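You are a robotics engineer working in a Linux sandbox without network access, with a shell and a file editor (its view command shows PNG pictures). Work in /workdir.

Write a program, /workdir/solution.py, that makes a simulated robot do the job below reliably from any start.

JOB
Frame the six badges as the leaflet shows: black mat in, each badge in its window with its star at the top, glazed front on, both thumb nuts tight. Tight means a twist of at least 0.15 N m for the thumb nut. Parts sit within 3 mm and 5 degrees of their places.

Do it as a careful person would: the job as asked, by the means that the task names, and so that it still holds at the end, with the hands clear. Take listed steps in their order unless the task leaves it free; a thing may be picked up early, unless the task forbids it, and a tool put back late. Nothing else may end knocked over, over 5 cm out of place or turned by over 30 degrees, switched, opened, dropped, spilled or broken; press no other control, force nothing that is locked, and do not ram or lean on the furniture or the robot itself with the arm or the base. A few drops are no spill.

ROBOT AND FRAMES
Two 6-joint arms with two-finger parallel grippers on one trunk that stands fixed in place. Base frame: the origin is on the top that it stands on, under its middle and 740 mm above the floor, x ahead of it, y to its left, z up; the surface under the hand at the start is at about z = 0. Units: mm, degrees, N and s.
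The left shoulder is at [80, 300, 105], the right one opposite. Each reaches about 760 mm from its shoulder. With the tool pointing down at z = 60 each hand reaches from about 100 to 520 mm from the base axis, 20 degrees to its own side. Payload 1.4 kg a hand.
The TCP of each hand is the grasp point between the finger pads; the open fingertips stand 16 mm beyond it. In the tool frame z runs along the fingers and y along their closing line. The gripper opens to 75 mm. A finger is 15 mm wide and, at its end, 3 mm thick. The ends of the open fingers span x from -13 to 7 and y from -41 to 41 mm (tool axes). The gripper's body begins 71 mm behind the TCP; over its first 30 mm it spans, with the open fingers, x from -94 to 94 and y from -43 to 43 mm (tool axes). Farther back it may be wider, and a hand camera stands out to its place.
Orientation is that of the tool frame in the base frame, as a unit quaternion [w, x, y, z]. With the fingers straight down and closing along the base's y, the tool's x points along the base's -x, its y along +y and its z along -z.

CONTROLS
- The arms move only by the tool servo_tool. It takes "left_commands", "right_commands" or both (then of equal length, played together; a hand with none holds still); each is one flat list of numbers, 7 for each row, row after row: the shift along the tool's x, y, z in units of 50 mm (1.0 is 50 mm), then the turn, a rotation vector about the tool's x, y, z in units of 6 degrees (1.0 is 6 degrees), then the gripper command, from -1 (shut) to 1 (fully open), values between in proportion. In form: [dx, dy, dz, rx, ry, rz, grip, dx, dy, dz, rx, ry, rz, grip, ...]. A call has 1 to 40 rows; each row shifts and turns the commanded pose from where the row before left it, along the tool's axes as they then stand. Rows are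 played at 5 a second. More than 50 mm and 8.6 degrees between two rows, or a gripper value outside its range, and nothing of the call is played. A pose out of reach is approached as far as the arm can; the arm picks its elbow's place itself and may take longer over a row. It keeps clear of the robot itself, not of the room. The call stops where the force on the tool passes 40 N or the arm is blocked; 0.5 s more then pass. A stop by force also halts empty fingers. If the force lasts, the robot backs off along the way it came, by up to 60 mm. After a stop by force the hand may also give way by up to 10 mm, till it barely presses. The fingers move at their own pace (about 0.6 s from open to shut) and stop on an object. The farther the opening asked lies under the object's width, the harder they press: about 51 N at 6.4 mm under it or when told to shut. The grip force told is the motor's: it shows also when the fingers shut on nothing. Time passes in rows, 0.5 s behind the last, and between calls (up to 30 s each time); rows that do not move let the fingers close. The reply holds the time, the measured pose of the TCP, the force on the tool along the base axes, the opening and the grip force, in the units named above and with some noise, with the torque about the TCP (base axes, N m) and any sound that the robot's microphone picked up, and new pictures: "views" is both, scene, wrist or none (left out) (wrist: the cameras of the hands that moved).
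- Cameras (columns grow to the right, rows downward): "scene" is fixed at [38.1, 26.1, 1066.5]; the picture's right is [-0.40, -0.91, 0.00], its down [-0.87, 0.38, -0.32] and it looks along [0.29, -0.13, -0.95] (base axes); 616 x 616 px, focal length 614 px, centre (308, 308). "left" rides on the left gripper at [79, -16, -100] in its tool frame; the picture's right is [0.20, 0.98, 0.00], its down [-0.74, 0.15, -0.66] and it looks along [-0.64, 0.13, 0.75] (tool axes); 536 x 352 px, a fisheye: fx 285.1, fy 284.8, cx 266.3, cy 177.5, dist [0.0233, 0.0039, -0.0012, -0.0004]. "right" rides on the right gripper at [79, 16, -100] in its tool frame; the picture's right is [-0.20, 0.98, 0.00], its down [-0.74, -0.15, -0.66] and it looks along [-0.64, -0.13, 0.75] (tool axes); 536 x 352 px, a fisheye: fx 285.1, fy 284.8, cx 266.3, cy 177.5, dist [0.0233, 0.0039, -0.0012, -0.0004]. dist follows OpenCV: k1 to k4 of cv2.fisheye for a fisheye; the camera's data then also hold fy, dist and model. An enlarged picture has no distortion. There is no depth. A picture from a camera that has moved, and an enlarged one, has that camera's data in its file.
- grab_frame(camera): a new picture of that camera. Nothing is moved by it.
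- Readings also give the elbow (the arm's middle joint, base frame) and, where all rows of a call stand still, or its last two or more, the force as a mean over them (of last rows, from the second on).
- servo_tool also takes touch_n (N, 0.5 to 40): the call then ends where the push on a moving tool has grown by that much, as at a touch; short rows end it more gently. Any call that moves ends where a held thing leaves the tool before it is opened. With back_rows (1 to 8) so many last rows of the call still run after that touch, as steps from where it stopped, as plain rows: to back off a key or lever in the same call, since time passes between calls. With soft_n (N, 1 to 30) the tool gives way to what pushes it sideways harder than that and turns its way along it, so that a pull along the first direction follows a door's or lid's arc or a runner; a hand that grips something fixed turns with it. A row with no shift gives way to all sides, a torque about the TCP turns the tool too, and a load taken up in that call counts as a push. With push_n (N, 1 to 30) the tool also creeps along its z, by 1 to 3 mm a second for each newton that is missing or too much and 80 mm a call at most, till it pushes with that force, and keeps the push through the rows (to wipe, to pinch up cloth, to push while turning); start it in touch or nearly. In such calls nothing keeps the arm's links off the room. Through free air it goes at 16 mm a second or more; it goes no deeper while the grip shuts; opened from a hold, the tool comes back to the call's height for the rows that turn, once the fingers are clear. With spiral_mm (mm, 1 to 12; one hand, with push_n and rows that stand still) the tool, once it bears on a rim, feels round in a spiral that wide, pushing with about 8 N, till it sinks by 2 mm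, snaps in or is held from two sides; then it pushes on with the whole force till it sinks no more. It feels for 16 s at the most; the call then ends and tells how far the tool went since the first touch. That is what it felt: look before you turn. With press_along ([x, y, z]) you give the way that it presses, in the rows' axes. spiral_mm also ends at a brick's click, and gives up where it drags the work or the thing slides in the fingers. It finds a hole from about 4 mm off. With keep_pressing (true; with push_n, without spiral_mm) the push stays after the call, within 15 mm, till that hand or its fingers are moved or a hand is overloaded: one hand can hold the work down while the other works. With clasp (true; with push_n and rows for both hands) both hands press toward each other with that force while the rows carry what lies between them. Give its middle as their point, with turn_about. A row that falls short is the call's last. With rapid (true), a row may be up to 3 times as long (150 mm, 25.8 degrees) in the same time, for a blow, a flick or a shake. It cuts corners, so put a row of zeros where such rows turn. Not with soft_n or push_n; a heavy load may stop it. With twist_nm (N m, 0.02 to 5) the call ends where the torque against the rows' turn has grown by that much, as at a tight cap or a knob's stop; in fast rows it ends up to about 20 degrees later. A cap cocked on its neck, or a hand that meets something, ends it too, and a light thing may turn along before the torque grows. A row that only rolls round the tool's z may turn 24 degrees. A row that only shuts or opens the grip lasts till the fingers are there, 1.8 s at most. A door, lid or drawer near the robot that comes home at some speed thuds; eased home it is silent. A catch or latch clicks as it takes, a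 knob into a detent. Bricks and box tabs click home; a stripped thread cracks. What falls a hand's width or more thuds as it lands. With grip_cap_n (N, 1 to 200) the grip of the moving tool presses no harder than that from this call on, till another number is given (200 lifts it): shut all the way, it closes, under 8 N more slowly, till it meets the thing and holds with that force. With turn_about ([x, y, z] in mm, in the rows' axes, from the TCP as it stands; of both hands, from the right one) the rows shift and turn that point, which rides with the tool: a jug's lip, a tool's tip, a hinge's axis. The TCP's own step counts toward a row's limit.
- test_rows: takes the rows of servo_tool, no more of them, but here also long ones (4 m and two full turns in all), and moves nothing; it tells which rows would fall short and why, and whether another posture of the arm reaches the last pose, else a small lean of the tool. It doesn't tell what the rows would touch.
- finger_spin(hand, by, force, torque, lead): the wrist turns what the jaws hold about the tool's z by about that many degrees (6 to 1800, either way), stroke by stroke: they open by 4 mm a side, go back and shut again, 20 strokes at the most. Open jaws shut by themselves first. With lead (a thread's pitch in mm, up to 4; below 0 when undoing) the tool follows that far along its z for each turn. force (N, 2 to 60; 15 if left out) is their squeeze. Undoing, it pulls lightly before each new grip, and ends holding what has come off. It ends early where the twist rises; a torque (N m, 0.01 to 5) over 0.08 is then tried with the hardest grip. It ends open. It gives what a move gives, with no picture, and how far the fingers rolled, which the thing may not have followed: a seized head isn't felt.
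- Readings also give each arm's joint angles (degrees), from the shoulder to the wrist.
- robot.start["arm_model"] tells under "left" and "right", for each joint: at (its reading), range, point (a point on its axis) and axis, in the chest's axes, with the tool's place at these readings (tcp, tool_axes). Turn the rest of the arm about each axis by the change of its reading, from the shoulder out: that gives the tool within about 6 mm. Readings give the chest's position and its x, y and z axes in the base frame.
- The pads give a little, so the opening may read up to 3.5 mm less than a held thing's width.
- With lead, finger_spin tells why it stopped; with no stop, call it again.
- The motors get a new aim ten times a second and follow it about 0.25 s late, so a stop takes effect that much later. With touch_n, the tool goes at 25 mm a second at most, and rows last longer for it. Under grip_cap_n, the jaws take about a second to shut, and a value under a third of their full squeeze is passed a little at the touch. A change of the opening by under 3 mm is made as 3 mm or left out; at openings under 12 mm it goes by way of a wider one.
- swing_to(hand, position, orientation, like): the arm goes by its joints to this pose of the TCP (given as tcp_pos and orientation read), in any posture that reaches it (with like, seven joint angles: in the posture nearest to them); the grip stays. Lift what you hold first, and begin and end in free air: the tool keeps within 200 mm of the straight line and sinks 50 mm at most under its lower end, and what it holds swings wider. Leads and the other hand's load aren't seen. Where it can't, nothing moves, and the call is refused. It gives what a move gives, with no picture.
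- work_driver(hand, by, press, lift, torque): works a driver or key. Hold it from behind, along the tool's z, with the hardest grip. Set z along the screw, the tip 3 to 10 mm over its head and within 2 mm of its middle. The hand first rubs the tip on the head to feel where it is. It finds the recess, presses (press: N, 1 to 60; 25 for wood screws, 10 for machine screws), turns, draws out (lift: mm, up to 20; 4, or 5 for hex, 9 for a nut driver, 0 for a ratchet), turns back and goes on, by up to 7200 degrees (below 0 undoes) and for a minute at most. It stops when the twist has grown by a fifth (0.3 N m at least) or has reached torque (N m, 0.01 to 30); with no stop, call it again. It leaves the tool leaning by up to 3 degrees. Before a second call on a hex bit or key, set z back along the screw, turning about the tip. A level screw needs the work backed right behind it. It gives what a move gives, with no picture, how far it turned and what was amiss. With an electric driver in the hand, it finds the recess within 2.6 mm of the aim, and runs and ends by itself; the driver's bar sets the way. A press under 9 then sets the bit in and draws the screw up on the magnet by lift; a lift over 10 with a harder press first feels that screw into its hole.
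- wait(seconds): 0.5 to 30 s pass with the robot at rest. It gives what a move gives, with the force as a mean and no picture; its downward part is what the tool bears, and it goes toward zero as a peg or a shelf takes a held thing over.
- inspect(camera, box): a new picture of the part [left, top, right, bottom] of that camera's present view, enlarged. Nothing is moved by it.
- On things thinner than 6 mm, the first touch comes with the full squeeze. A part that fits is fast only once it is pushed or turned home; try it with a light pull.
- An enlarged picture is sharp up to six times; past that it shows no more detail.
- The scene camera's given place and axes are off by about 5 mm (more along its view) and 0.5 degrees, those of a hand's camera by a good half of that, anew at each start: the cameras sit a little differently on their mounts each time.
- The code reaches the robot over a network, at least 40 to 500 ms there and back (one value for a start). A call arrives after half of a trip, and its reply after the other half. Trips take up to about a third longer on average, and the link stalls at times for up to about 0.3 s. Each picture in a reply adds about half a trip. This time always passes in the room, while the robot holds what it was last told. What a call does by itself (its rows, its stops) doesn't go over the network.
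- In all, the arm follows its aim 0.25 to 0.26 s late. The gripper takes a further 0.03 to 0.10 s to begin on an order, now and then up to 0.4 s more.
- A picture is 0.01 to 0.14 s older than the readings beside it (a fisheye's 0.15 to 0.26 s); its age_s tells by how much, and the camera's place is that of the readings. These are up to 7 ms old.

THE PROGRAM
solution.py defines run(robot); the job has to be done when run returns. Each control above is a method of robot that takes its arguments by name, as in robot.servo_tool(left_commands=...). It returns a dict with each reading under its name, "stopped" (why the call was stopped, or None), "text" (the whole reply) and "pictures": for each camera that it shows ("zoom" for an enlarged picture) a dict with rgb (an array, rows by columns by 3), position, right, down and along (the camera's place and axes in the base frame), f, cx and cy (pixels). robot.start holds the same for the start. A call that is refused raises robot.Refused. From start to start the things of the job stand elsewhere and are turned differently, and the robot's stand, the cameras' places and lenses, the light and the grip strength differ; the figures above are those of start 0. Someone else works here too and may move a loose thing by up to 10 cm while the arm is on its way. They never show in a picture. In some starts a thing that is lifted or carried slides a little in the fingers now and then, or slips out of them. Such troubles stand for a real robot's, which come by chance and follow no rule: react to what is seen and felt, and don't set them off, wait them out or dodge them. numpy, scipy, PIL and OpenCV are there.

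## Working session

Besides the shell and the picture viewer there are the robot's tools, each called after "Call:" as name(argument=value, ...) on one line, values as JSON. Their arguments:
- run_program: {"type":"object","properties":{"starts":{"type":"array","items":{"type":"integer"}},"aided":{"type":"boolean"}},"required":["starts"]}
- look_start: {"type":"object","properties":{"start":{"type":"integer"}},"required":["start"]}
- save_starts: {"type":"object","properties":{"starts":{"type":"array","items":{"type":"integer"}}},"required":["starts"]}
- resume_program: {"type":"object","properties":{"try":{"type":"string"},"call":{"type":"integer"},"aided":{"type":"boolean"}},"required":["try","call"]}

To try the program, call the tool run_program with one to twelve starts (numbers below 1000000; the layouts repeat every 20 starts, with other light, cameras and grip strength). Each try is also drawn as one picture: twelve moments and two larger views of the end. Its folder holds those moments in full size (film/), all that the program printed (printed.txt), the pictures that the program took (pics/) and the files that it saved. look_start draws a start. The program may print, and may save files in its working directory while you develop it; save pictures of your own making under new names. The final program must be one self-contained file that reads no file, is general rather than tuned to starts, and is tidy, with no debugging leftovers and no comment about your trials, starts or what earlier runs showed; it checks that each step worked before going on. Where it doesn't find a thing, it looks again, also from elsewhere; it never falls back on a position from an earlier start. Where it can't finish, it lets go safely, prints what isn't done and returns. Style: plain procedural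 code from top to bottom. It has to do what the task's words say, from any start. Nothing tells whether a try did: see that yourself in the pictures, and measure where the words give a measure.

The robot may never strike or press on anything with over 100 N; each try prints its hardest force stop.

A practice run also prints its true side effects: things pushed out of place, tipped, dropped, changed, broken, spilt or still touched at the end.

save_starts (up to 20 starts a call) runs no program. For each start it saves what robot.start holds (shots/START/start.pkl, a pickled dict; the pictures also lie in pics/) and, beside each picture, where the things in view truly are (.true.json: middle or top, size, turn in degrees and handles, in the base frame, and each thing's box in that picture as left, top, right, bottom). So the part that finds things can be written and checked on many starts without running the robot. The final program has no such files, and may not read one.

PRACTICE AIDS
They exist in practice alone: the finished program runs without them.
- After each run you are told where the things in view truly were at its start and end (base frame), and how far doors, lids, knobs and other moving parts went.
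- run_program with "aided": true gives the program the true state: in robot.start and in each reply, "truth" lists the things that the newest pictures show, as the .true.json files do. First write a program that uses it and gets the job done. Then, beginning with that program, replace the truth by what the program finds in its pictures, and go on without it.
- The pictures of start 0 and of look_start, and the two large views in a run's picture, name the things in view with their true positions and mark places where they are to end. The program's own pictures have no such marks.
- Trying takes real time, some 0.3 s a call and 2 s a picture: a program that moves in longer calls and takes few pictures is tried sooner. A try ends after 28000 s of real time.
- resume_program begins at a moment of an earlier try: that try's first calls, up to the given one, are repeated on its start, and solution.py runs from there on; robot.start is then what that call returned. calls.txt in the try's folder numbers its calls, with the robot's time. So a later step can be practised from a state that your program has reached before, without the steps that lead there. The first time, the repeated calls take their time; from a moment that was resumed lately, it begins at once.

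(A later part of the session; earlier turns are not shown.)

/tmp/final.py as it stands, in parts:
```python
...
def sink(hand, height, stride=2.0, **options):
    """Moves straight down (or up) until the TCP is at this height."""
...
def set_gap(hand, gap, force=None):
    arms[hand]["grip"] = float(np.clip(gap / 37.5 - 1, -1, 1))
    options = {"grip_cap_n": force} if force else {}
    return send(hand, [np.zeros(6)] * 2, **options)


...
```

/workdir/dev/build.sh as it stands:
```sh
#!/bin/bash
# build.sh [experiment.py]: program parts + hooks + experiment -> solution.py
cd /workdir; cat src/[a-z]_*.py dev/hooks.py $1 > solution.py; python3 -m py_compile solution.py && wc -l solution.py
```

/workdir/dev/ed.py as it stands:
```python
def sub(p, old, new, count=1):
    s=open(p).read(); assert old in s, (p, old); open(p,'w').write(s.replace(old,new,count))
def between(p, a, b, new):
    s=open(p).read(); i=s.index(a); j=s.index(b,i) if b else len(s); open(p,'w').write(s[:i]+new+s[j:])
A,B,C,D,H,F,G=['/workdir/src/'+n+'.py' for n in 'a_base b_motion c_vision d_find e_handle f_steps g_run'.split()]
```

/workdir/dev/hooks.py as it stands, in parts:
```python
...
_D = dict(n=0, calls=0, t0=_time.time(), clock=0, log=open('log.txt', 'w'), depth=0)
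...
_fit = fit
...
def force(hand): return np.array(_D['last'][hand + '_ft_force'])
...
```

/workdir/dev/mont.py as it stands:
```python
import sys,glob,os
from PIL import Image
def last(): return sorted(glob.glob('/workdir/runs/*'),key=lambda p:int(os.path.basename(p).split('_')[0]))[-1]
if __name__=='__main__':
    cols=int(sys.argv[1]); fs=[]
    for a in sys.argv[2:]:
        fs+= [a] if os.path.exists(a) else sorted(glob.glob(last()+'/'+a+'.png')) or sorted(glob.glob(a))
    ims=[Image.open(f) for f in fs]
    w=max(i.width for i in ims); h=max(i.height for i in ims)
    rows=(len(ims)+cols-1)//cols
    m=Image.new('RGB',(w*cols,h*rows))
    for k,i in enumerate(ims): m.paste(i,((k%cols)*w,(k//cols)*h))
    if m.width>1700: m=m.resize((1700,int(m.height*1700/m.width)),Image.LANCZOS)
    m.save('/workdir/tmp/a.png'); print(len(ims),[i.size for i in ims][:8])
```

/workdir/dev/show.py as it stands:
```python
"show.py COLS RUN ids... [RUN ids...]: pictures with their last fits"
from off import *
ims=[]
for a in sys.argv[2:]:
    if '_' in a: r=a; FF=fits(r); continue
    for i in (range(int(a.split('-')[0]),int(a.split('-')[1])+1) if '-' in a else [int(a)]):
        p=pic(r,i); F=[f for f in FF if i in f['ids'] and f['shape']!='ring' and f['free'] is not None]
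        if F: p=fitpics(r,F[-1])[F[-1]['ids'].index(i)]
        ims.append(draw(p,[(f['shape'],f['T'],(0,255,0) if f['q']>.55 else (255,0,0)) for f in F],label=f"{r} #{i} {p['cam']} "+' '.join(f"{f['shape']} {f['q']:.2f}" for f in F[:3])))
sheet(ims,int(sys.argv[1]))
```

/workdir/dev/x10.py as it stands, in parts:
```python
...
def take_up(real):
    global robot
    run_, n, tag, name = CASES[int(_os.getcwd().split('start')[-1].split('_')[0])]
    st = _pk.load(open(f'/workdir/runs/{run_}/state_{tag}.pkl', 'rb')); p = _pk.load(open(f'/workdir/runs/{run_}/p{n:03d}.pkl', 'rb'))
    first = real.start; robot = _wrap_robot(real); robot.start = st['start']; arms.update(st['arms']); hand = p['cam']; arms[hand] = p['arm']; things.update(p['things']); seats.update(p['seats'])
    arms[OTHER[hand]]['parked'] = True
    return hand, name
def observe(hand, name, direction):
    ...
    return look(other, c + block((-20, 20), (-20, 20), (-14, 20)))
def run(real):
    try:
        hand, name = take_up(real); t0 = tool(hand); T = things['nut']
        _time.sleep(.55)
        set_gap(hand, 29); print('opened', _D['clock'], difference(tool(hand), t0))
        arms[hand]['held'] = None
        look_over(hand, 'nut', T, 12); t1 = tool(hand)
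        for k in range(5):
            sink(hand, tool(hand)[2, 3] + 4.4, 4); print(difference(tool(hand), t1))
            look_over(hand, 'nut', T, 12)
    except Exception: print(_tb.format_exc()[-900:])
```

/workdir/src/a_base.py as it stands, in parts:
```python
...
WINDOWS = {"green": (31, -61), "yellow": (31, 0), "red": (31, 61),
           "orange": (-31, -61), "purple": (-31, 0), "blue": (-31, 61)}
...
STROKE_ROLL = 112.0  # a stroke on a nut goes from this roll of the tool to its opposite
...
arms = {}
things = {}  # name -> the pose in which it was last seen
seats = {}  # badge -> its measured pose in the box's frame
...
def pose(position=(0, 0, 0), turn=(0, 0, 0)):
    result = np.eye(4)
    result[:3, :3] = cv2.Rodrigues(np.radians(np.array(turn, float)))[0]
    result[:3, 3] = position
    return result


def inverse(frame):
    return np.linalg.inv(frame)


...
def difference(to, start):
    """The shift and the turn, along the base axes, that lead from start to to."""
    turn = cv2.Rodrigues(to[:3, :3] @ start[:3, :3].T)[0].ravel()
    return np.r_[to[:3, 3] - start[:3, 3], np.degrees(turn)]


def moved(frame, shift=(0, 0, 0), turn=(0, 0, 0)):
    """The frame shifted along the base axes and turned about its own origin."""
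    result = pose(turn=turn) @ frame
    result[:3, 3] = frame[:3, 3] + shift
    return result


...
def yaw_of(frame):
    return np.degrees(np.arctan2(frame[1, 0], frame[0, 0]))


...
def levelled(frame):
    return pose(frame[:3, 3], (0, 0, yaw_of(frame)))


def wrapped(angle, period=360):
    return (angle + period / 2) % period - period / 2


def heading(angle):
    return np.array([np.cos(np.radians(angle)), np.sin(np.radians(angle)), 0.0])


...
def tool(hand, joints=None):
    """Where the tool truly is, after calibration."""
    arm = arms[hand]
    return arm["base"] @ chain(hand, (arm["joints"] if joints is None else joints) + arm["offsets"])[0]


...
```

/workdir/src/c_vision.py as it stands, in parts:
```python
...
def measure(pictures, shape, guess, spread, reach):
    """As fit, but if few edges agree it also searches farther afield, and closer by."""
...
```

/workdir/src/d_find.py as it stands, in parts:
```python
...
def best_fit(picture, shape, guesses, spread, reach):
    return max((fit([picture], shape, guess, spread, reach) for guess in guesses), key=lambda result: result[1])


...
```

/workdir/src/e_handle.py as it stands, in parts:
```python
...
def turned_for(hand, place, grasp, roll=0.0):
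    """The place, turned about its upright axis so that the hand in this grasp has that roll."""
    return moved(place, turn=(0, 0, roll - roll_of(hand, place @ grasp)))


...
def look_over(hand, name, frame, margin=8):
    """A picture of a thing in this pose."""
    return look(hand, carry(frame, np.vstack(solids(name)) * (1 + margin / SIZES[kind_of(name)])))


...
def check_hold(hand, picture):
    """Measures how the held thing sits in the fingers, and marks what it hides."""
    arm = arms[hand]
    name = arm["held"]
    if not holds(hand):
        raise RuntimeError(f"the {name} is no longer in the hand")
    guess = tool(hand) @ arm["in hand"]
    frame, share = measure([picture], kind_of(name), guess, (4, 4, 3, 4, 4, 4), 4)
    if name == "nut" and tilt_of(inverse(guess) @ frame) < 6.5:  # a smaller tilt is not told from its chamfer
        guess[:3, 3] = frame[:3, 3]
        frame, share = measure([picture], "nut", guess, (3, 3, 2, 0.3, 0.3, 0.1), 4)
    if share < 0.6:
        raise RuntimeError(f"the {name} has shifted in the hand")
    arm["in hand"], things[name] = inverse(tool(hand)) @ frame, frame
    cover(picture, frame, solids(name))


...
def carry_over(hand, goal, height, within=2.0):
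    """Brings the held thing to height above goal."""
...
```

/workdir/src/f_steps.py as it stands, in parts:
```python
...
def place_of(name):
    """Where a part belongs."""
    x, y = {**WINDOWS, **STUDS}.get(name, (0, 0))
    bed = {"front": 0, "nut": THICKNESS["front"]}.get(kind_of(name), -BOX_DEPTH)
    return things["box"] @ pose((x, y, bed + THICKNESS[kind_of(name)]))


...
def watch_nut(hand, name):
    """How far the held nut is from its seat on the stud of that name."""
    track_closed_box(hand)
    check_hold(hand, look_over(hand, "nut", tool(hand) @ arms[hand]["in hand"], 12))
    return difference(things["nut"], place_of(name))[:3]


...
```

View /workdir/tmp/a.png

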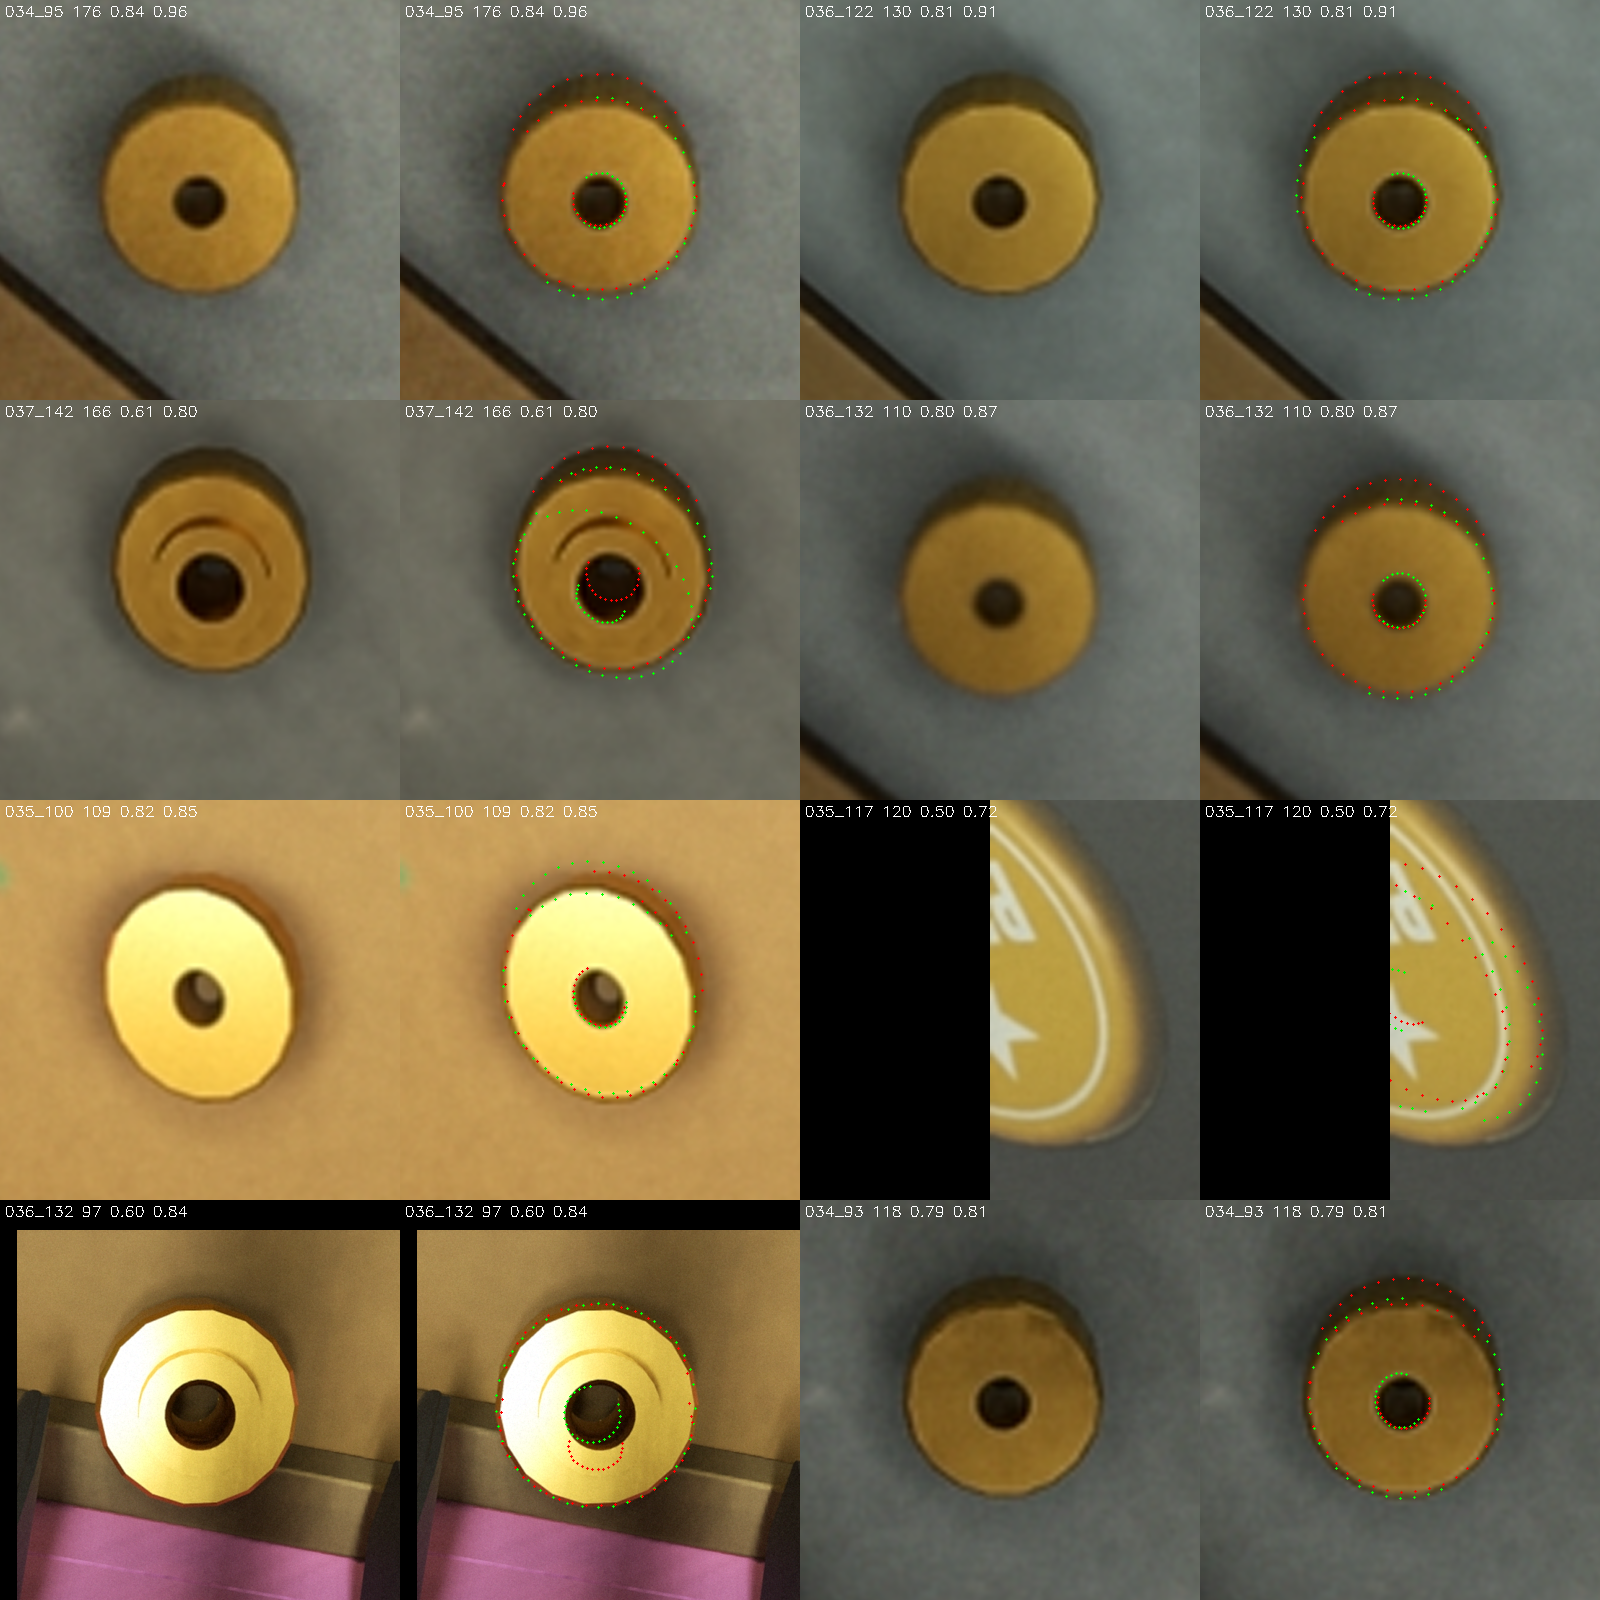

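```bash
cd /workdir/dev; python3 - <<'E'
from ed import *
between(D,'    if 0.2 < share < 0.88:\n        guesses = [middle','    return ("nut", frame) if','''    for tilts, lead in (((22,), 0.17), ((44, 90), 0.08)):
        if 0.2 < share < 0.96 - lead:
            guesses = [middle @ pose(turn=tilt * heading(angle)) @ pose((0, 0, 5))
                       for tilt in tilts for angle in range(0, 360, 30)]
            other, its_share = best_fit(picture, "nut", guesses, (*spread[:3], 3, 3, 15), 4)
            if its_share > max(0.7, share) + lead:
                return "nut", other
''')
E
python3 - <<'E'
s=open('/workdir/dev/x10.py').read()
s=s[:s.index('def run(real):')]+'''def run(real):
    try:
        hand, name = take_up(real); t0 = tool(hand); T = things['nut']
        observe(hand, name, -70)
        set_gap(hand, 0, 2); print('light', _D['clock'], arms[hand]['gap'], _D['last'][hand + '_gripper_force'], difference(tool(hand), t0))
        observe(hand, name, -70)
        for k in range(3):
            sink(hand, tool(hand)[2, 3] - 2, 0.5); print(difference(tool(hand), t0), arms[hand]['gap'], force(hand))
            observe(hand, name, -70)
        look_over(hand, 'nut', T, 12)
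        set_gap(hand, 29); arms[hand]['held'] = None
        observe(hand, name, -70)
        sink(hand, tool(hand)[2, 3] + 22, 4)
        observe(hand, name, -70)
    except Exception: print(_tb.format_exc()[-900:])
'''
open('/workdir/dev/x11.py','w').write(s)
E
cd /workdir; dev/build.sh dev/x11.py; cat runs/041_start153/printed.txt; ls runs/041_start153
```

```text
1727 solution.py
opened 1003.4 [ 0.49  0.31 -0.8   0.07 -0.25 -0.11]
[ 0.34 -0.08 11.74  0.96 -0.52 -0.11]
[ 0.25 -0.03 15.73  0.86 -0.38 -0.  ]
[ 0.07  0.01 20.03  0.75 -0.36 -0.  ]
[ 0.17  0.46 24.42  0.75 -0.36 -0.  ]
[ 0.    0.1  28.62  0.75 -0.36 -0.  ]
calls.txt
film
film.png
log.txt
p001.pkl
p001.png
p002.pkl
p002.png
p003.pkl
p003.png
p004.pkl
p004.png
p005.pkl
p005.png
p006.pkl
p006.png
pics
printed.txt
solution.py
```

Call:
resume_program(try="037_start153", call=431)

```text
start 153: the program ran to its end; ended at 1021 s after 15 calls; force stops 0; side effects: none; picture: runs/042_start153/film.png
truly, at the start (base frame, mm): window mat middle [409.0, -202.0, 21.0], turned -90.0 degrees; glazed front middle [389.0, 318.0, 27.0], turned -90.0 degrees; red souvenir badge middle [225.0, -202.0, 20.0], turned -55.0 degrees; yellow souvenir badge middle [295.0, -272.0, 20.0], turned -140.0 degrees; green souvenir badge middle [225.0, -132.0, 20.0], turned -70.0 degrees; blue souvenir badge middle [295.0, -132.0, 20.0], turned -115.0 degrees; purple souvenir badge middle [225.0, -272.0, 20.0], turned -30.0 degrees; orange souvenir badge middle [295.0, -202.0, 20.0], turned -130.0 degrees; thumb nut middle [242.0, 275.0, 16.0], turned -90.0 degrees; thumb nut middle [242.0, 355.0, 16.0], turned -90.0 degrees; badge frame work board middle [337.0, 60.0, 10.0], turned -90.0 degrees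; shadow box middle [292.0, 60.0, 30.0], turned -90.0 degrees; badge frame leaflet middle [592.0, 60.0, 133.0], turned -90.0 degrees
truly, at the end (base frame, mm): window mat middle [292.0, 60.0, 17.0], turned -91.0 degrees; glazed front middle [293.0, 59.0, 35.0], turned -91.0 degrees; red souvenir badge middle [324.0, 121.0, 19.0], turned -93.0 degrees; yellow souvenir badge middle [322.0, 60.0, 19.0], turned -91.0 degrees; green souvenir badge middle [321.0, -1.0, 19.0], turned -91.0 degrees; blue souvenir badge middle [262.0, 121.0, 19.0], turned -91.0 degrees; purple souvenir badge middle [261.0, 60.0, 19.0], turned -91.0 degrees; orange souvenir badge middle [260.0, -1.0, 19.0], turned -91.0 degrees; thumb nut middle [293.0, 165.0, 49.0], turned -13.0 degrees; thumb nut middle [291.0, -45.0, 55.0], turned -95.0 degrees; shadow box middle [292.0, 60.0, 30.0], turned -91.0 degrees; badge frame work board middle [337.0, 60.0, 10.0], turned -90.0 degrees; badge frame leaflet middle [592.0, 60.0, 133.0], turned -90.0 degrees
light 1008.6 23.2 6.2 [ 0.11 -0.12 -1.79 -0.02 -0.12 -0.11]
[ 0.29  0.07 -3.29  0.07 -0.25 -0.11] 22.8 [-0.1 -0.1  3.6]
[ 0.29  0.07 -3.29  0.07 -0.25 -0.11] 22.8 [0.7 1.6 4.6]
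[ 0.29  0.17 -3.39  0.05 -0.36 -0.11] 22.8 [0.7 1.7 5.3]
```

```bash
cd /workdir/dev; cat ../runs/042_start153/log.txt; python3 mont.py 4 ../runs/042_start153/p00[1-8].png
```

```text
[  3 1009s]   gap right 0 -> 23.2 6.2
[  5 1011s]   sink right 66.7->64.7 err [ 0.19  0.19  0.5   0.09 -0.13  0.  ] F [-0.1 -0.1  3.6]
[  7 1013s]   sink right 65.2->63.2 err [0. 0. 2. 0. 0. 0.] F [0.7 1.6 4.6]
[  9 1015s]   sink right 65.2->63.2 err [ 0.    0.1   1.9  -0.02 -0.11  0.  ] F [0.7 1.7 5.3]
[ 12 1018s]   gap right 29 -> 28.8 0.1
[ 14 1020s]   sink right 63.1->85.1 err [ 1.18  0.65  6.41  0.82 -0.61  0.  ] F [ 0.2  0.4 -3.5]
8 [(536, 536), (536, 536), (536, 536), (536, 536), (536, 536), (536, 536), (536, 536), (536, 536)]
```

View /workdir/tmp/a.png

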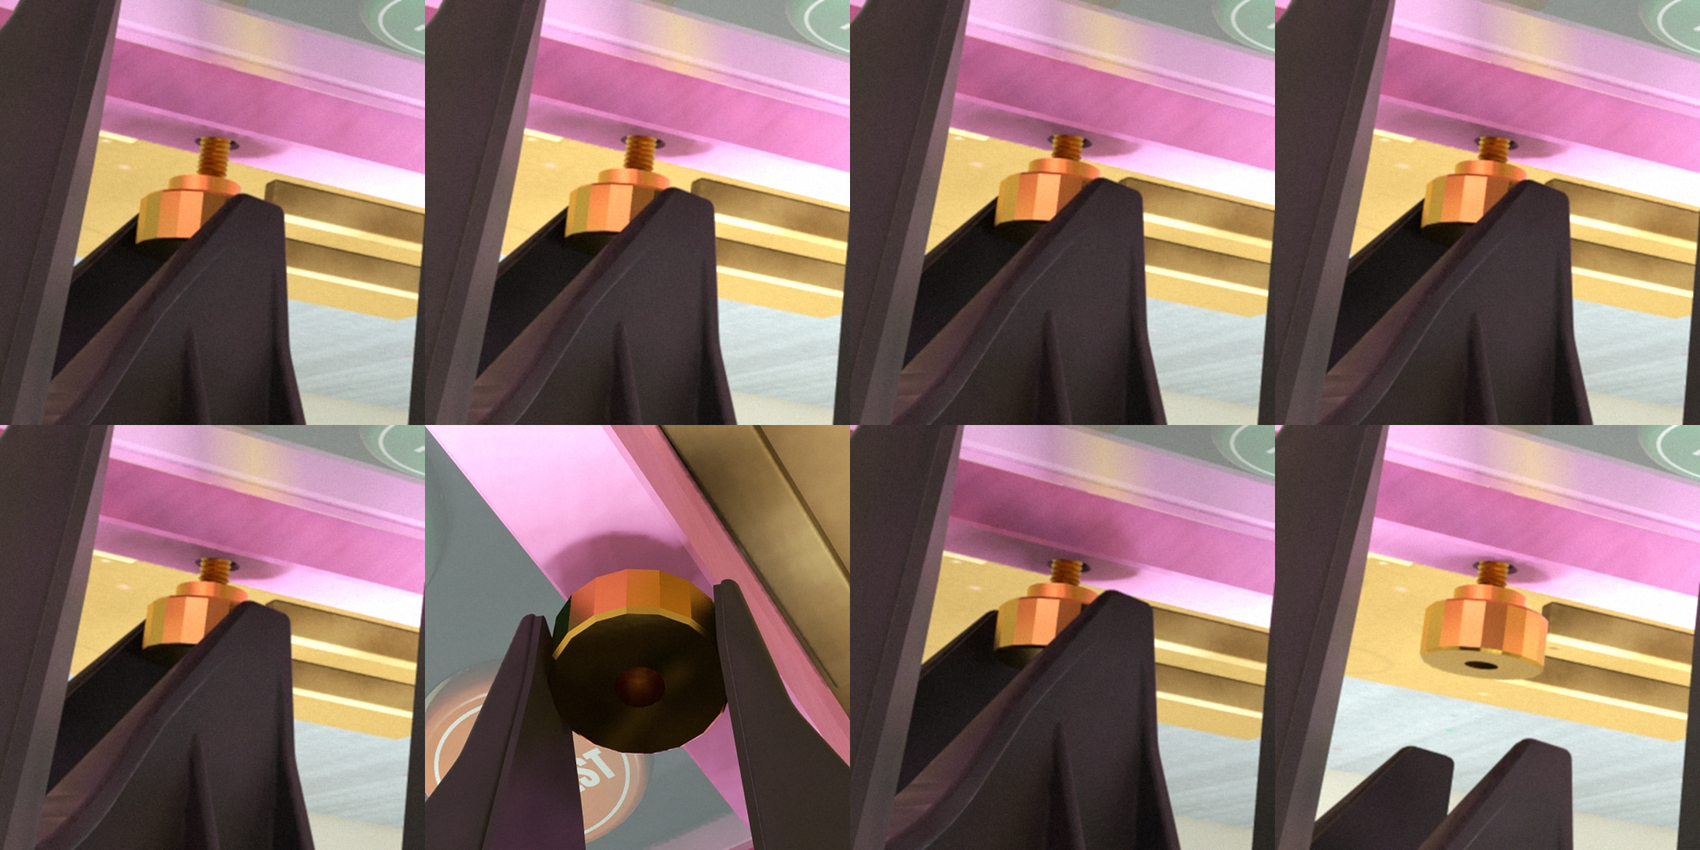

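```bash
cd /workdir; python3 - <<'E'
s=open('/workdir/dev/x10.py').read()
s=s[:s.index('def run(real):')]+'''def badge_yaws(hand):
    p = look_over(hand, 'box', things['box']); out = []
    for n in WINDOWS:
        T, q = _fit([p], 'badge', things['box'] @ seats[n], (2, 2, 1, .5, .5, 5), 1.5)
        out.append(f"{n[:3]} {wrapped(yaw_of(T) - yaw_of(things['box'])):.1f}" if q > .6 else '-')
    return ' '.join(out)
def run(real):
    try:
        hand, name = take_up(real); arm = arms[hand]
        observe(hand, name, -70)
        set_gap(hand, 0, 2); sink(hand, tool(hand)[2, 3] - 6, 0.5)
        centre = watch_nut(hand, name); print('centre', centre, badge_yaws(hand)); centre[2] = 0
        observe(hand, name, -70)
        for dx, dy in ((1.2, 0), (0, 1.2), (-2, 0), (0, -2), (2.2, 0), (-3, 0), (0, 3)):
            sink(hand, tool(hand)[2, 3] + 7, 1); set_gap(hand, 0, 25)
            watch_nut(hand, name)
            R = levelled(tool(hand))[:3, :3]; off = centre + R @ (dx, dy, 0)
            for k in range(4):
                goal = turned_for(hand, moved(place_of(name), off), inverse(arm["in hand"]), STROKE_ROLL)
                carry_over(hand, goal, 11.5, 0.4)
                e = watch_nut(hand, name)
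                if np.linalg.norm((e - off)[:2]) < .6: break
            observe(hand, name, -70); t0 = tool(hand); h0 = arm['in hand']
            set_gap(hand, 0, 2); g = _D['last'][hand + '_gripper_force']; sink(hand, t0[2, 3] - 7, 0.5); F = force(hand)
            e2 = watch_nut(hand, name); observe(hand, name, -70)
            print((dx, dy), 'before', (e - centre) @ R, 'after', (e2 - centre) @ R, 'tool', difference(tool(hand), t0)[:3] @ R, 'slid', difference(arm['in hand'], h0), 'F', F, g, badge_yaws(hand))
    except Exception: print(_tb.format_exc()[-900:])
'''
open('/workdir/dev/x11.py','w').write(s)
E
dev/build.sh dev/x11.py
```

```text
1739 solution.py
```

Call:
resume_program(try="037_start153", call=431)

```text
start 153: the program ran to its end; ended at 1064 s after 42 calls; force stops 0; side effects: frame nut2 is still touched; picture: runs/043_start153/film.png
truly, at the start (base frame, mm): window mat middle [409.0, -202.0, 21.0], turned -90.0 degrees; glazed front middle [389.0, 318.0, 27.0], turned -90.0 degrees; red souvenir badge middle [225.0, -202.0, 20.0], turned -55.0 degrees; yellow souvenir badge middle [295.0, -272.0, 20.0], turned -140.0 degrees; green souvenir badge middle [225.0, -132.0, 20.0], turned -70.0 degrees; blue souvenir badge middle [295.0, -132.0, 20.0], turned -115.0 degrees; purple souvenir badge middle [225.0, -272.0, 20.0], turned -30.0 degrees; orange souvenir badge middle [295.0, -202.0, 20.0], turned -130.0 degrees; thumb nut middle [242.0, 275.0, 16.0], turned -90.0 degrees; thumb nut middle [242.0, 355.0, 16.0], turned -90.0 degrees; badge frame work board middle [337.0, 60.0, 10.0], turned -90.0 degrees; shadow box middle [292.0, 60.0, 30.0], turned -90.0 degrees; badge frame leaflet middle [592.0, 60.0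, 133.0], turned -90.0 degrees
truly, at the end (base frame, mm): window mat middle [293.0, 59.0, 17.0], turned -90.0 degrees; glazed front middle [294.0, 58.0, 35.0], turned -90.0 degrees; red souvenir badge middle [324.0, 121.0, 19.0], turned -92.0 degrees; yellow souvenir badge middle [323.0, 60.0, 19.0], turned -90.0 degrees; green souvenir badge middle [324.0, -1.0, 19.0], turned -90.0 degrees; blue souvenir badge middle [262.0, 121.0, 19.0], turned -90.0 degrees; purple souvenir badge middle [262.0, 60.0, 19.0], turned -90.0 degrees; orange souvenir badge middle [262.0, -1.0, 19.0], turned -90.0 degrees; thumb nut middle [293.0, 164.0, 49.0], turned -12.0 degrees; thumb nut middle [293.0, -46.0, 59.0], turned -92.0 degrees; shadow box middle [293.0, 59.0, 30.0], turned -90.0 degrees; badge frame work board middle [337.0, 60.0, 10.0], turned -90.0 degrees; badge frame leaflet middle [592.0, 60.0, 133.0], turned -90.0 degrees
centre [0.07 0.54 5.97] - - red -2.0 - pur 0.1 blu 0.4
(1.2, 0) before [ 1.25 -0.04 12.33] after [1.47 0.49 8.35] tool [-0.05  0.68 -4.37] slid [ 0.05  0.02 -0.07  0.02 -0.03 -0.  ] F [ 0.4 -0.9  1.5] 6.9 - - red -1.9 - pur -0.2 blu 0.1
Traceback (most recent call last):
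  File "solution.py", line 1733, in run
    e = watch_nut(hand, name)
  File "solution.py", line 1471, in watch_nut
    check_hold(hand, look_over(hand, "nut", tool(hand) @ arms[hand]["in hand"], 12))
    ~~~~~~~~~~^^^^^^^^^^^^^^^^^^^^^^^^^^^^^^^^^^^^^^^^^^^^^^^^^^^^^^^^^^^^^^^^^^^^^^
  File "solution.py", line 1139, in check_hold
    raise RuntimeError(f"the {name} has shifted in the hand")
RuntimeError: the nut has shifted in the hand
```

```bash
cd /workdir/dev; cat ../runs/043_start153/log.txt; ls ../runs/043_start153/p0*.png | wc -l; python3 show.py 6 043_153 1-24
```

```text
[  3 1009s]   gap right 0 -> 23.2 6.2
[  4 1012s]   sink right 66.7->60.7 err [ 0.39  0.19  3.71  0.07 -0.25  0.  ] F [0.7 1.1 5.1]
[  5 1012s]   fit [2] front [285.86  60.28  39.82  -0.51  -0.15   1.79] d [ 0.26 -0.05  0.16  0.08  0.06 -0.03] q 0.83
[  5 1012s]   fit [2] front [285.86  60.28  39.82  -0.51  -0.15   1.79] d [ 0.26 -0.05  0.16  0.08  0.06 -0.03] q 0.83
[  5 1012s]   fit [2] front [285.86  60.27  39.83  -0.51  -0.15   1.79] d [ 0.26 -0.05  0.17  0.07  0.06 -0.03] q 0.85
[  6 1012s]   fit [3] nut [288.96 -43.9   60.58  -0.63  -1.68 -17.95] d [-0.12  0.02  0.69  0.42 -1.33  0.01] q 0.82
[  6 1012s]   fit [3] nut [289.05 -43.95  61.05  -2.82  -4.04 -18.16] d [-0.02 -0.03  1.16 -1.76 -3.7  -0.25] q 0.90
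[  6 1012s]   fit [3] nut [289.17 -44.    60.73  -1.01  -0.34 -17.94] d [ 0.12 -0.05 -0.31  0.04  0.01 -0.  ] q 0.90
[  9 1017s]   sink right 64.4->71.4 err [-0.14 -0.6   3.75  0.5  -0.44  0.  ] F [ 1.3  0.2 -3.8]
[ 10 1018s]   gap right 0 -> 22.4 21.4
[ 11 1018s]   fit [6] front [285.76  59.74  40.47  -0.48  -0.06   1.83] d [-0.1  -0.54  0.65  0.02  0.09  0.04] q 0.87
[ 12 1018s]   fit [7] nut [288.65 -44.56  71.55  -0.04  -2.16 -18.01] d [-0.23  0.12 -0.13  0.46 -1.39  0.07] q 0.83
[ 12 1018s]   fit [7] nut [288.71 -44.52  71.9   -2.81  -4.16 -17.92] d [-0.16  0.16  0.22 -2.31 -3.38  0.08] q 0.90
[ 12 1018s]   fit [7] nut [288.8  -44.58  71.6   -0.46  -0.75 -18.06] d [ 0.09 -0.06 -0.3   0.04  0.03  0.  ] q 0.92
[ 15 1028s]   settle right [290.88 -44.79  70.63 170.27 -56.67 -18.41] 0.4 6 12 -> [ 0.31  0.05  1.04  0.3  -0.03 -0.02]
[ 16 1028s]   fit [8] front [285.78  59.76  39.61  -0.53  -0.18   2.12] d [ 0.02  0.02 -0.86 -0.05 -0.11  0.29] q 0.86
[ 17 1028s]   fit [9] nut [289.63 -44.85  66.12  -2.27  -2.97 -17.89] d [-0.36  0.14  0.29 -1.5  -3.11  0.04] q 0.90
[ 17 1028s]   fit [9] nut [289.74 -44.91  65.84  -0.73   0.16 -17.95] d [ 0.11 -0.06 -0.28  0.04  0.02 -0.  ] q 0.92
[ 18 1031s]   settle right [291.65 -44.81  69.85 170.1  -56.91 -18.5 ] 0.4 6 12 -> [-0.2  -0.14 -1.02 -0.37  0.07  0.  ]
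[ 19 1031s]   fit [10] front [285.98  59.95  39.88  -0.52  -0.13   2.12] d [ 0.2   0.19  0.27  0.02  0.04 -0.  ] q 0.89
[ 20 1031s]   fit [11] nut [290.97 -44.68  67.48  -2.25  -3.35 -18.03] d [-0.07  0.03  0.36 -2.06 -3.3   0.  ] q 0.90
[ 20 1031s]   fit [11] nut [291.06 -44.74  67.16  -0.15  -0.03 -18.06] d [ 0.1  -0.06 -0.31  0.04  0.02 -0.  ] q 0.90
[ 22 1034s]   gap right 0 -> 22.8 6.9
[ 23 1037s]   sink right 68.7->63.9 err [ 0.65  1.01  2.63  0.11 -0.02 -0.  ] F [ 0.4 -0.9  1.5]
[ 24 1037s]   fit [13] front [285.93  60.12  39.52  -0.54  -0.1    2.05] d [-0.05  0.18 -0.36 -0.02  0.03 -0.06] q 0.93
[ 25 1037s]   fit [14] nut [291.16 -44.06  63.15  -2.07  -3.13 -18.17] d [-0.07  0.04  0.36 -1.59 -3.17 -0.01] q 0.88
[ 25 1037s]   fit [14] nut [291.28 -44.13  62.86  -0.46   0.05 -18.17] d [ 0.11 -0.07 -0.28  0.03  0.02 -0.  ] q 0.92
[ 28 1042s]   sink right 66.5->73.5 err [-0.66  0.18  3.96  0.41 -0.31 -0.  ] F [ 0.4  1.5 -3.9]
[ 29 1043s]   gap right 0 -> 22.4 20.8
[ 30 1043s]   fit [17] front [286.51  59.23  40.58  -0.63  -0.1    2.51] d [ 0.58 -0.89  1.07 -0.08  0.01  0.45] q 0.89
[ 31 1043s]   fit [18] nut [291.04 -44.38  73.14   0.38  -1.9  -18.15] d [ 0.49 -0.15 -1.08  0.54 -1.66  0.04] q 0.85
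[ 31 1043s]   fit [18] nut [291.13 -44.34  73.05  -0.13  -0.24 -18.17] d [ 0.08  0.04 -0.09  0.03 -0.    0.  ] q 0.90
[ 36 1057s]   settle right [291.72 -43.58  72.05 170.04 -56.55 -18.4 ] 0.4 6 12 -> [ 0.27 -0.11 -0.15  0.17  0.14 -0.01]
[ 37 1057s]   fit [19] front [286.51  59.62  39.57  -0.5   -0.23   2.66] d [-0.    0.39 -1.02  0.12 -0.14  0.16] q 0.84
[ 37 1057s]   fit [19] front [286.51  59.64  39.54  -0.49  -0.23   2.66] d [-0.    0.4  -1.05  0.13 -0.14  0.16] q 0.82
[ 37 1057s]   fit [19] front [286.51  59.62  39.57  -0.5   -0.24   2.66] d [-0.    0.39 -1.02  0.12 -0.14  0.16] q 0.84
[ 38 1057s]   fit [20] nut [290.51 -43.44  67.46  -1.7   -3.85 -17.92] d [-0.76  0.29  0.08 -0.92 -3.85  0.04] q 0.92
[ 38 1057s]   fit [20] nut [290.73 -43.5   67.63  -0.83  -0.1  -17.95] d [ 0.22 -0.06  0.16 -0.04 -0.1   0.  ] q 0.61
[ 38 1057s]   fit [20] nut [290.55 -43.4   67.31  -0.98  -0.43 -17.94] d [ 0.04  0.04 -0.15 -0.2  -0.42  0.  ] q 0.61
[ 38 1057s]   fit [20] nut [290.69 -43.49  67.56  -0.83  -0.1  -17.95] d [ 0.18 -0.05  0.1  -0.04 -0.1   0.  ] q 0.59
[ 40 1064s]   settle right [292.49 -43.45  70.57 170.09 -56.8  -18.46] 0.4 6 12 -> [ 0.26  0.21  1.57  0.25 -0.05 -0.08]
[ 41 1064s]   fit [21] front [286.62  59.57  39.8   -0.54  -0.23   2.62] d [ 0.12 -0.05  0.23 -0.03  0.   -0.04] q 0.88
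[ 42 1064s]   fit [22] nut [291.36 -43.69  64.44  -1.73  -3.55 -17.91] d [-0.15  0.    0.   -0.93 -3.56  0.04] q 0.92
[ 42 1064s]   fit [22] nut [291.59 -43.78  64.67  -0.85  -0.08 -17.95] d [ 0.23 -0.09  0.23 -0.04 -0.1   0.  ] q 0.59
[ 42 1064s]   fit [22] nut [291.54 -43.74  64.6   -1.    -0.39 -17.95] d [ 0.18 -0.05  0.16 -0.2  -0.41  0.  ] q 0.63
[ 42 1064s]   fit [22] nut [291.59 -43.78  64.67  -0.85  -0.08 -17.95] d [ 0.23 -0.09  0.23 -0.04 -0.1   0.  ] q 0.59
22Traceback (most recent call last):
  File "/workdir/dev/show.py", line 7, in <module>
    p=pic(r,i); F=[f for f in FF if i in f['ids'] and f['shape']!='ring' and f['free'] is not None]
  File "/workdir/dev/off.py", line 62, in pic
    d=rundir(r); p=pickle.load(open(f'{d}/p{i:03d}.pkl','rb')); p['rgb']=np.array(Image.open(f'{d}/p{i:03d}.png').convert('RGB'))
                               ~~~~^^^^^^^^^^^^^^^^^^^^^^^^^^
FileNotFoundError: [Errno 2] No such file or directory: '/workdir/runs/043_start153/p023.pkl'
```

View /workdir/tmp/a.png

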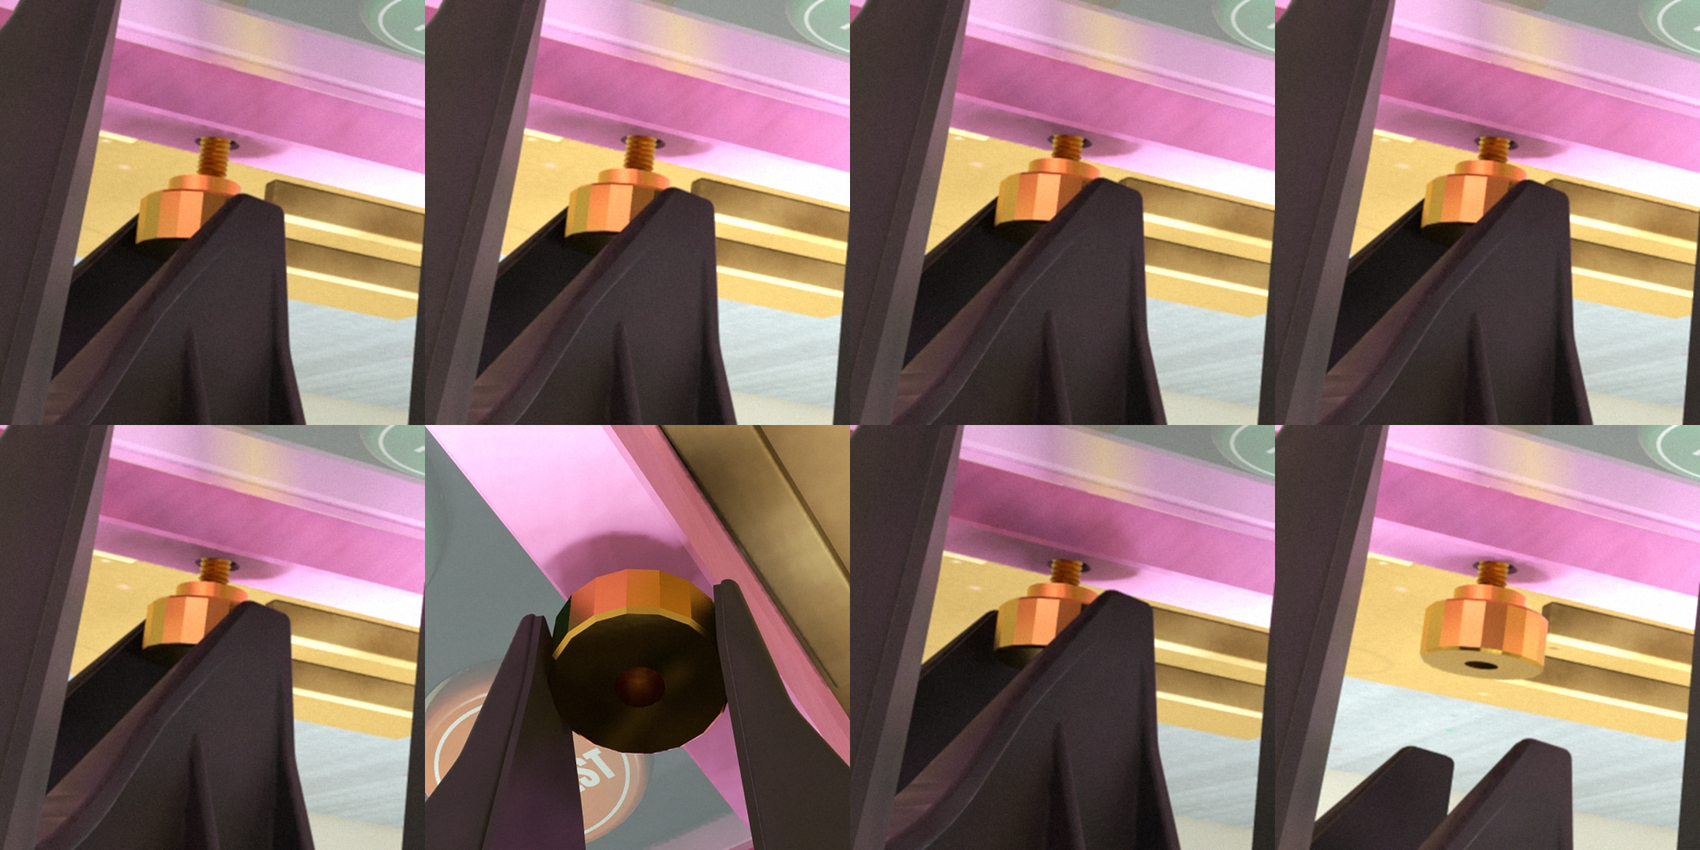

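```bash
cd /workdir/dev; python3 show.py 4 043_153 1 5 12 16 11 14 20 22 || cat show.py
```

```text
(no output)
```

View /workdir/tmp/a.png

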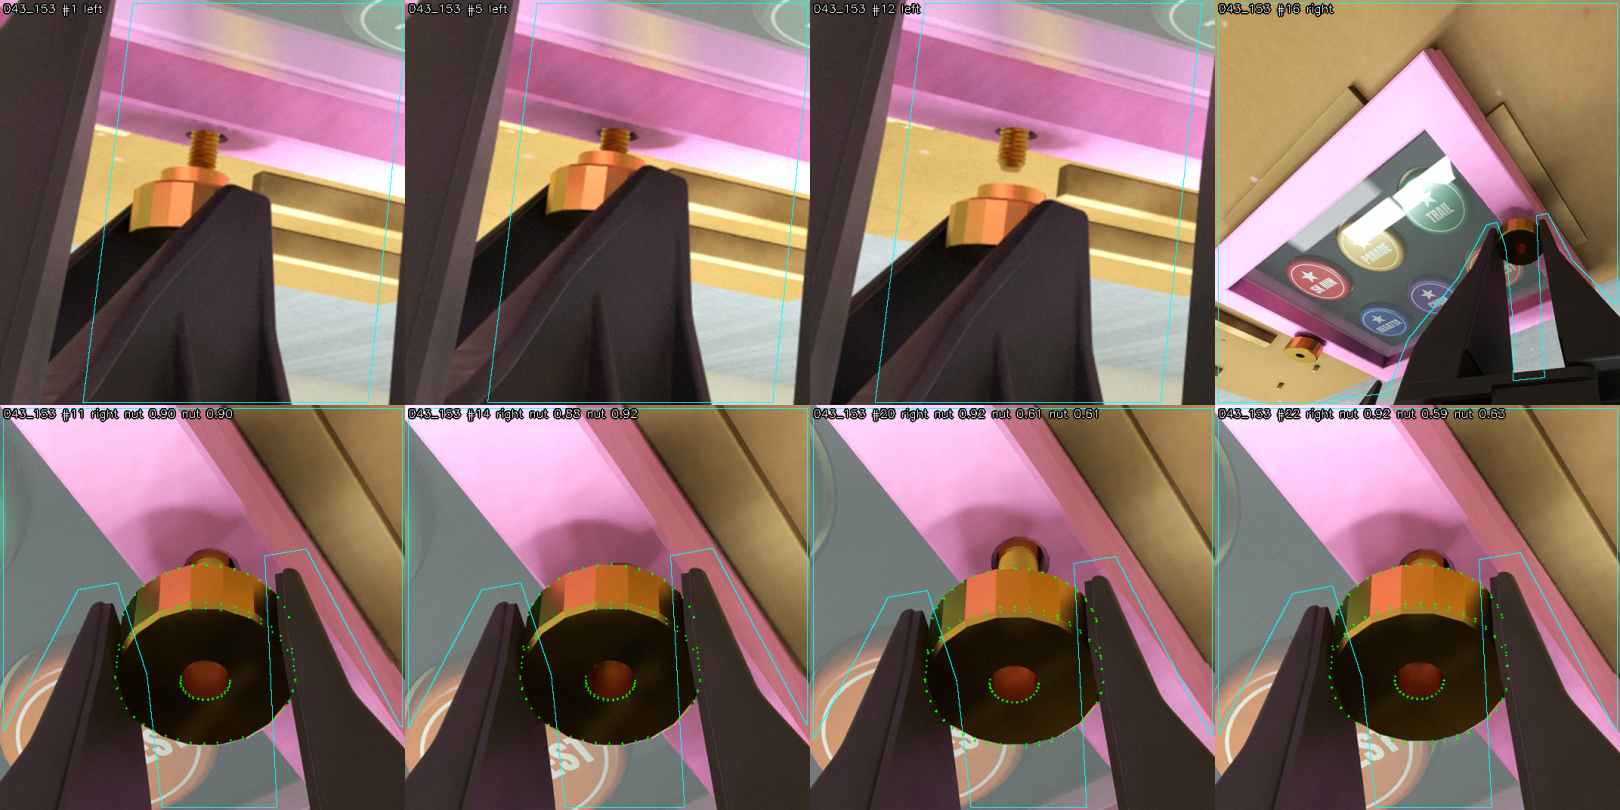

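```bash
cd /workdir/dev; python3 - <<'E'
from ed import *
sub(H,'''        frame, share = measure([picture], "nut", guess, (3, 3, 2, 0.3, 0.3, 0.1), 4)
    if share < 0.6:''','''        frame, its_share = measure([picture], "nut", guess, (3, 3, 2, 0.3, 0.3, 0.1), 4)
        share = max(share, its_share)
    if share < 0.6:''')
sub('/workdir/dev/x11.py',"((1.2, 0), (0, 1.2), (-2, 0), (0, -2), (2.2, 0), (-3, 0), (0, 3))","((0.7, 0), (-0.8, 0), (0, 0.8), (0, -0.8), (-1.3, 0), (0, -1.3), (1, -0.5), (-1.8, 0), (0, 0), (-.8, -.8), (0, -1.8), (-2.5, 0))")
sub('/workdir/dev/x11.py',"set_gap(hand, 0, 2); g =","set_gap(hand, 0, 1); g =")
sub('/workdir/dev/x11.py',"            observe(hand, name, -70); t0 =","            t0 =")
E
cd ..; dev/build.sh dev/x11.py
```

```text
1740 solution.py
```

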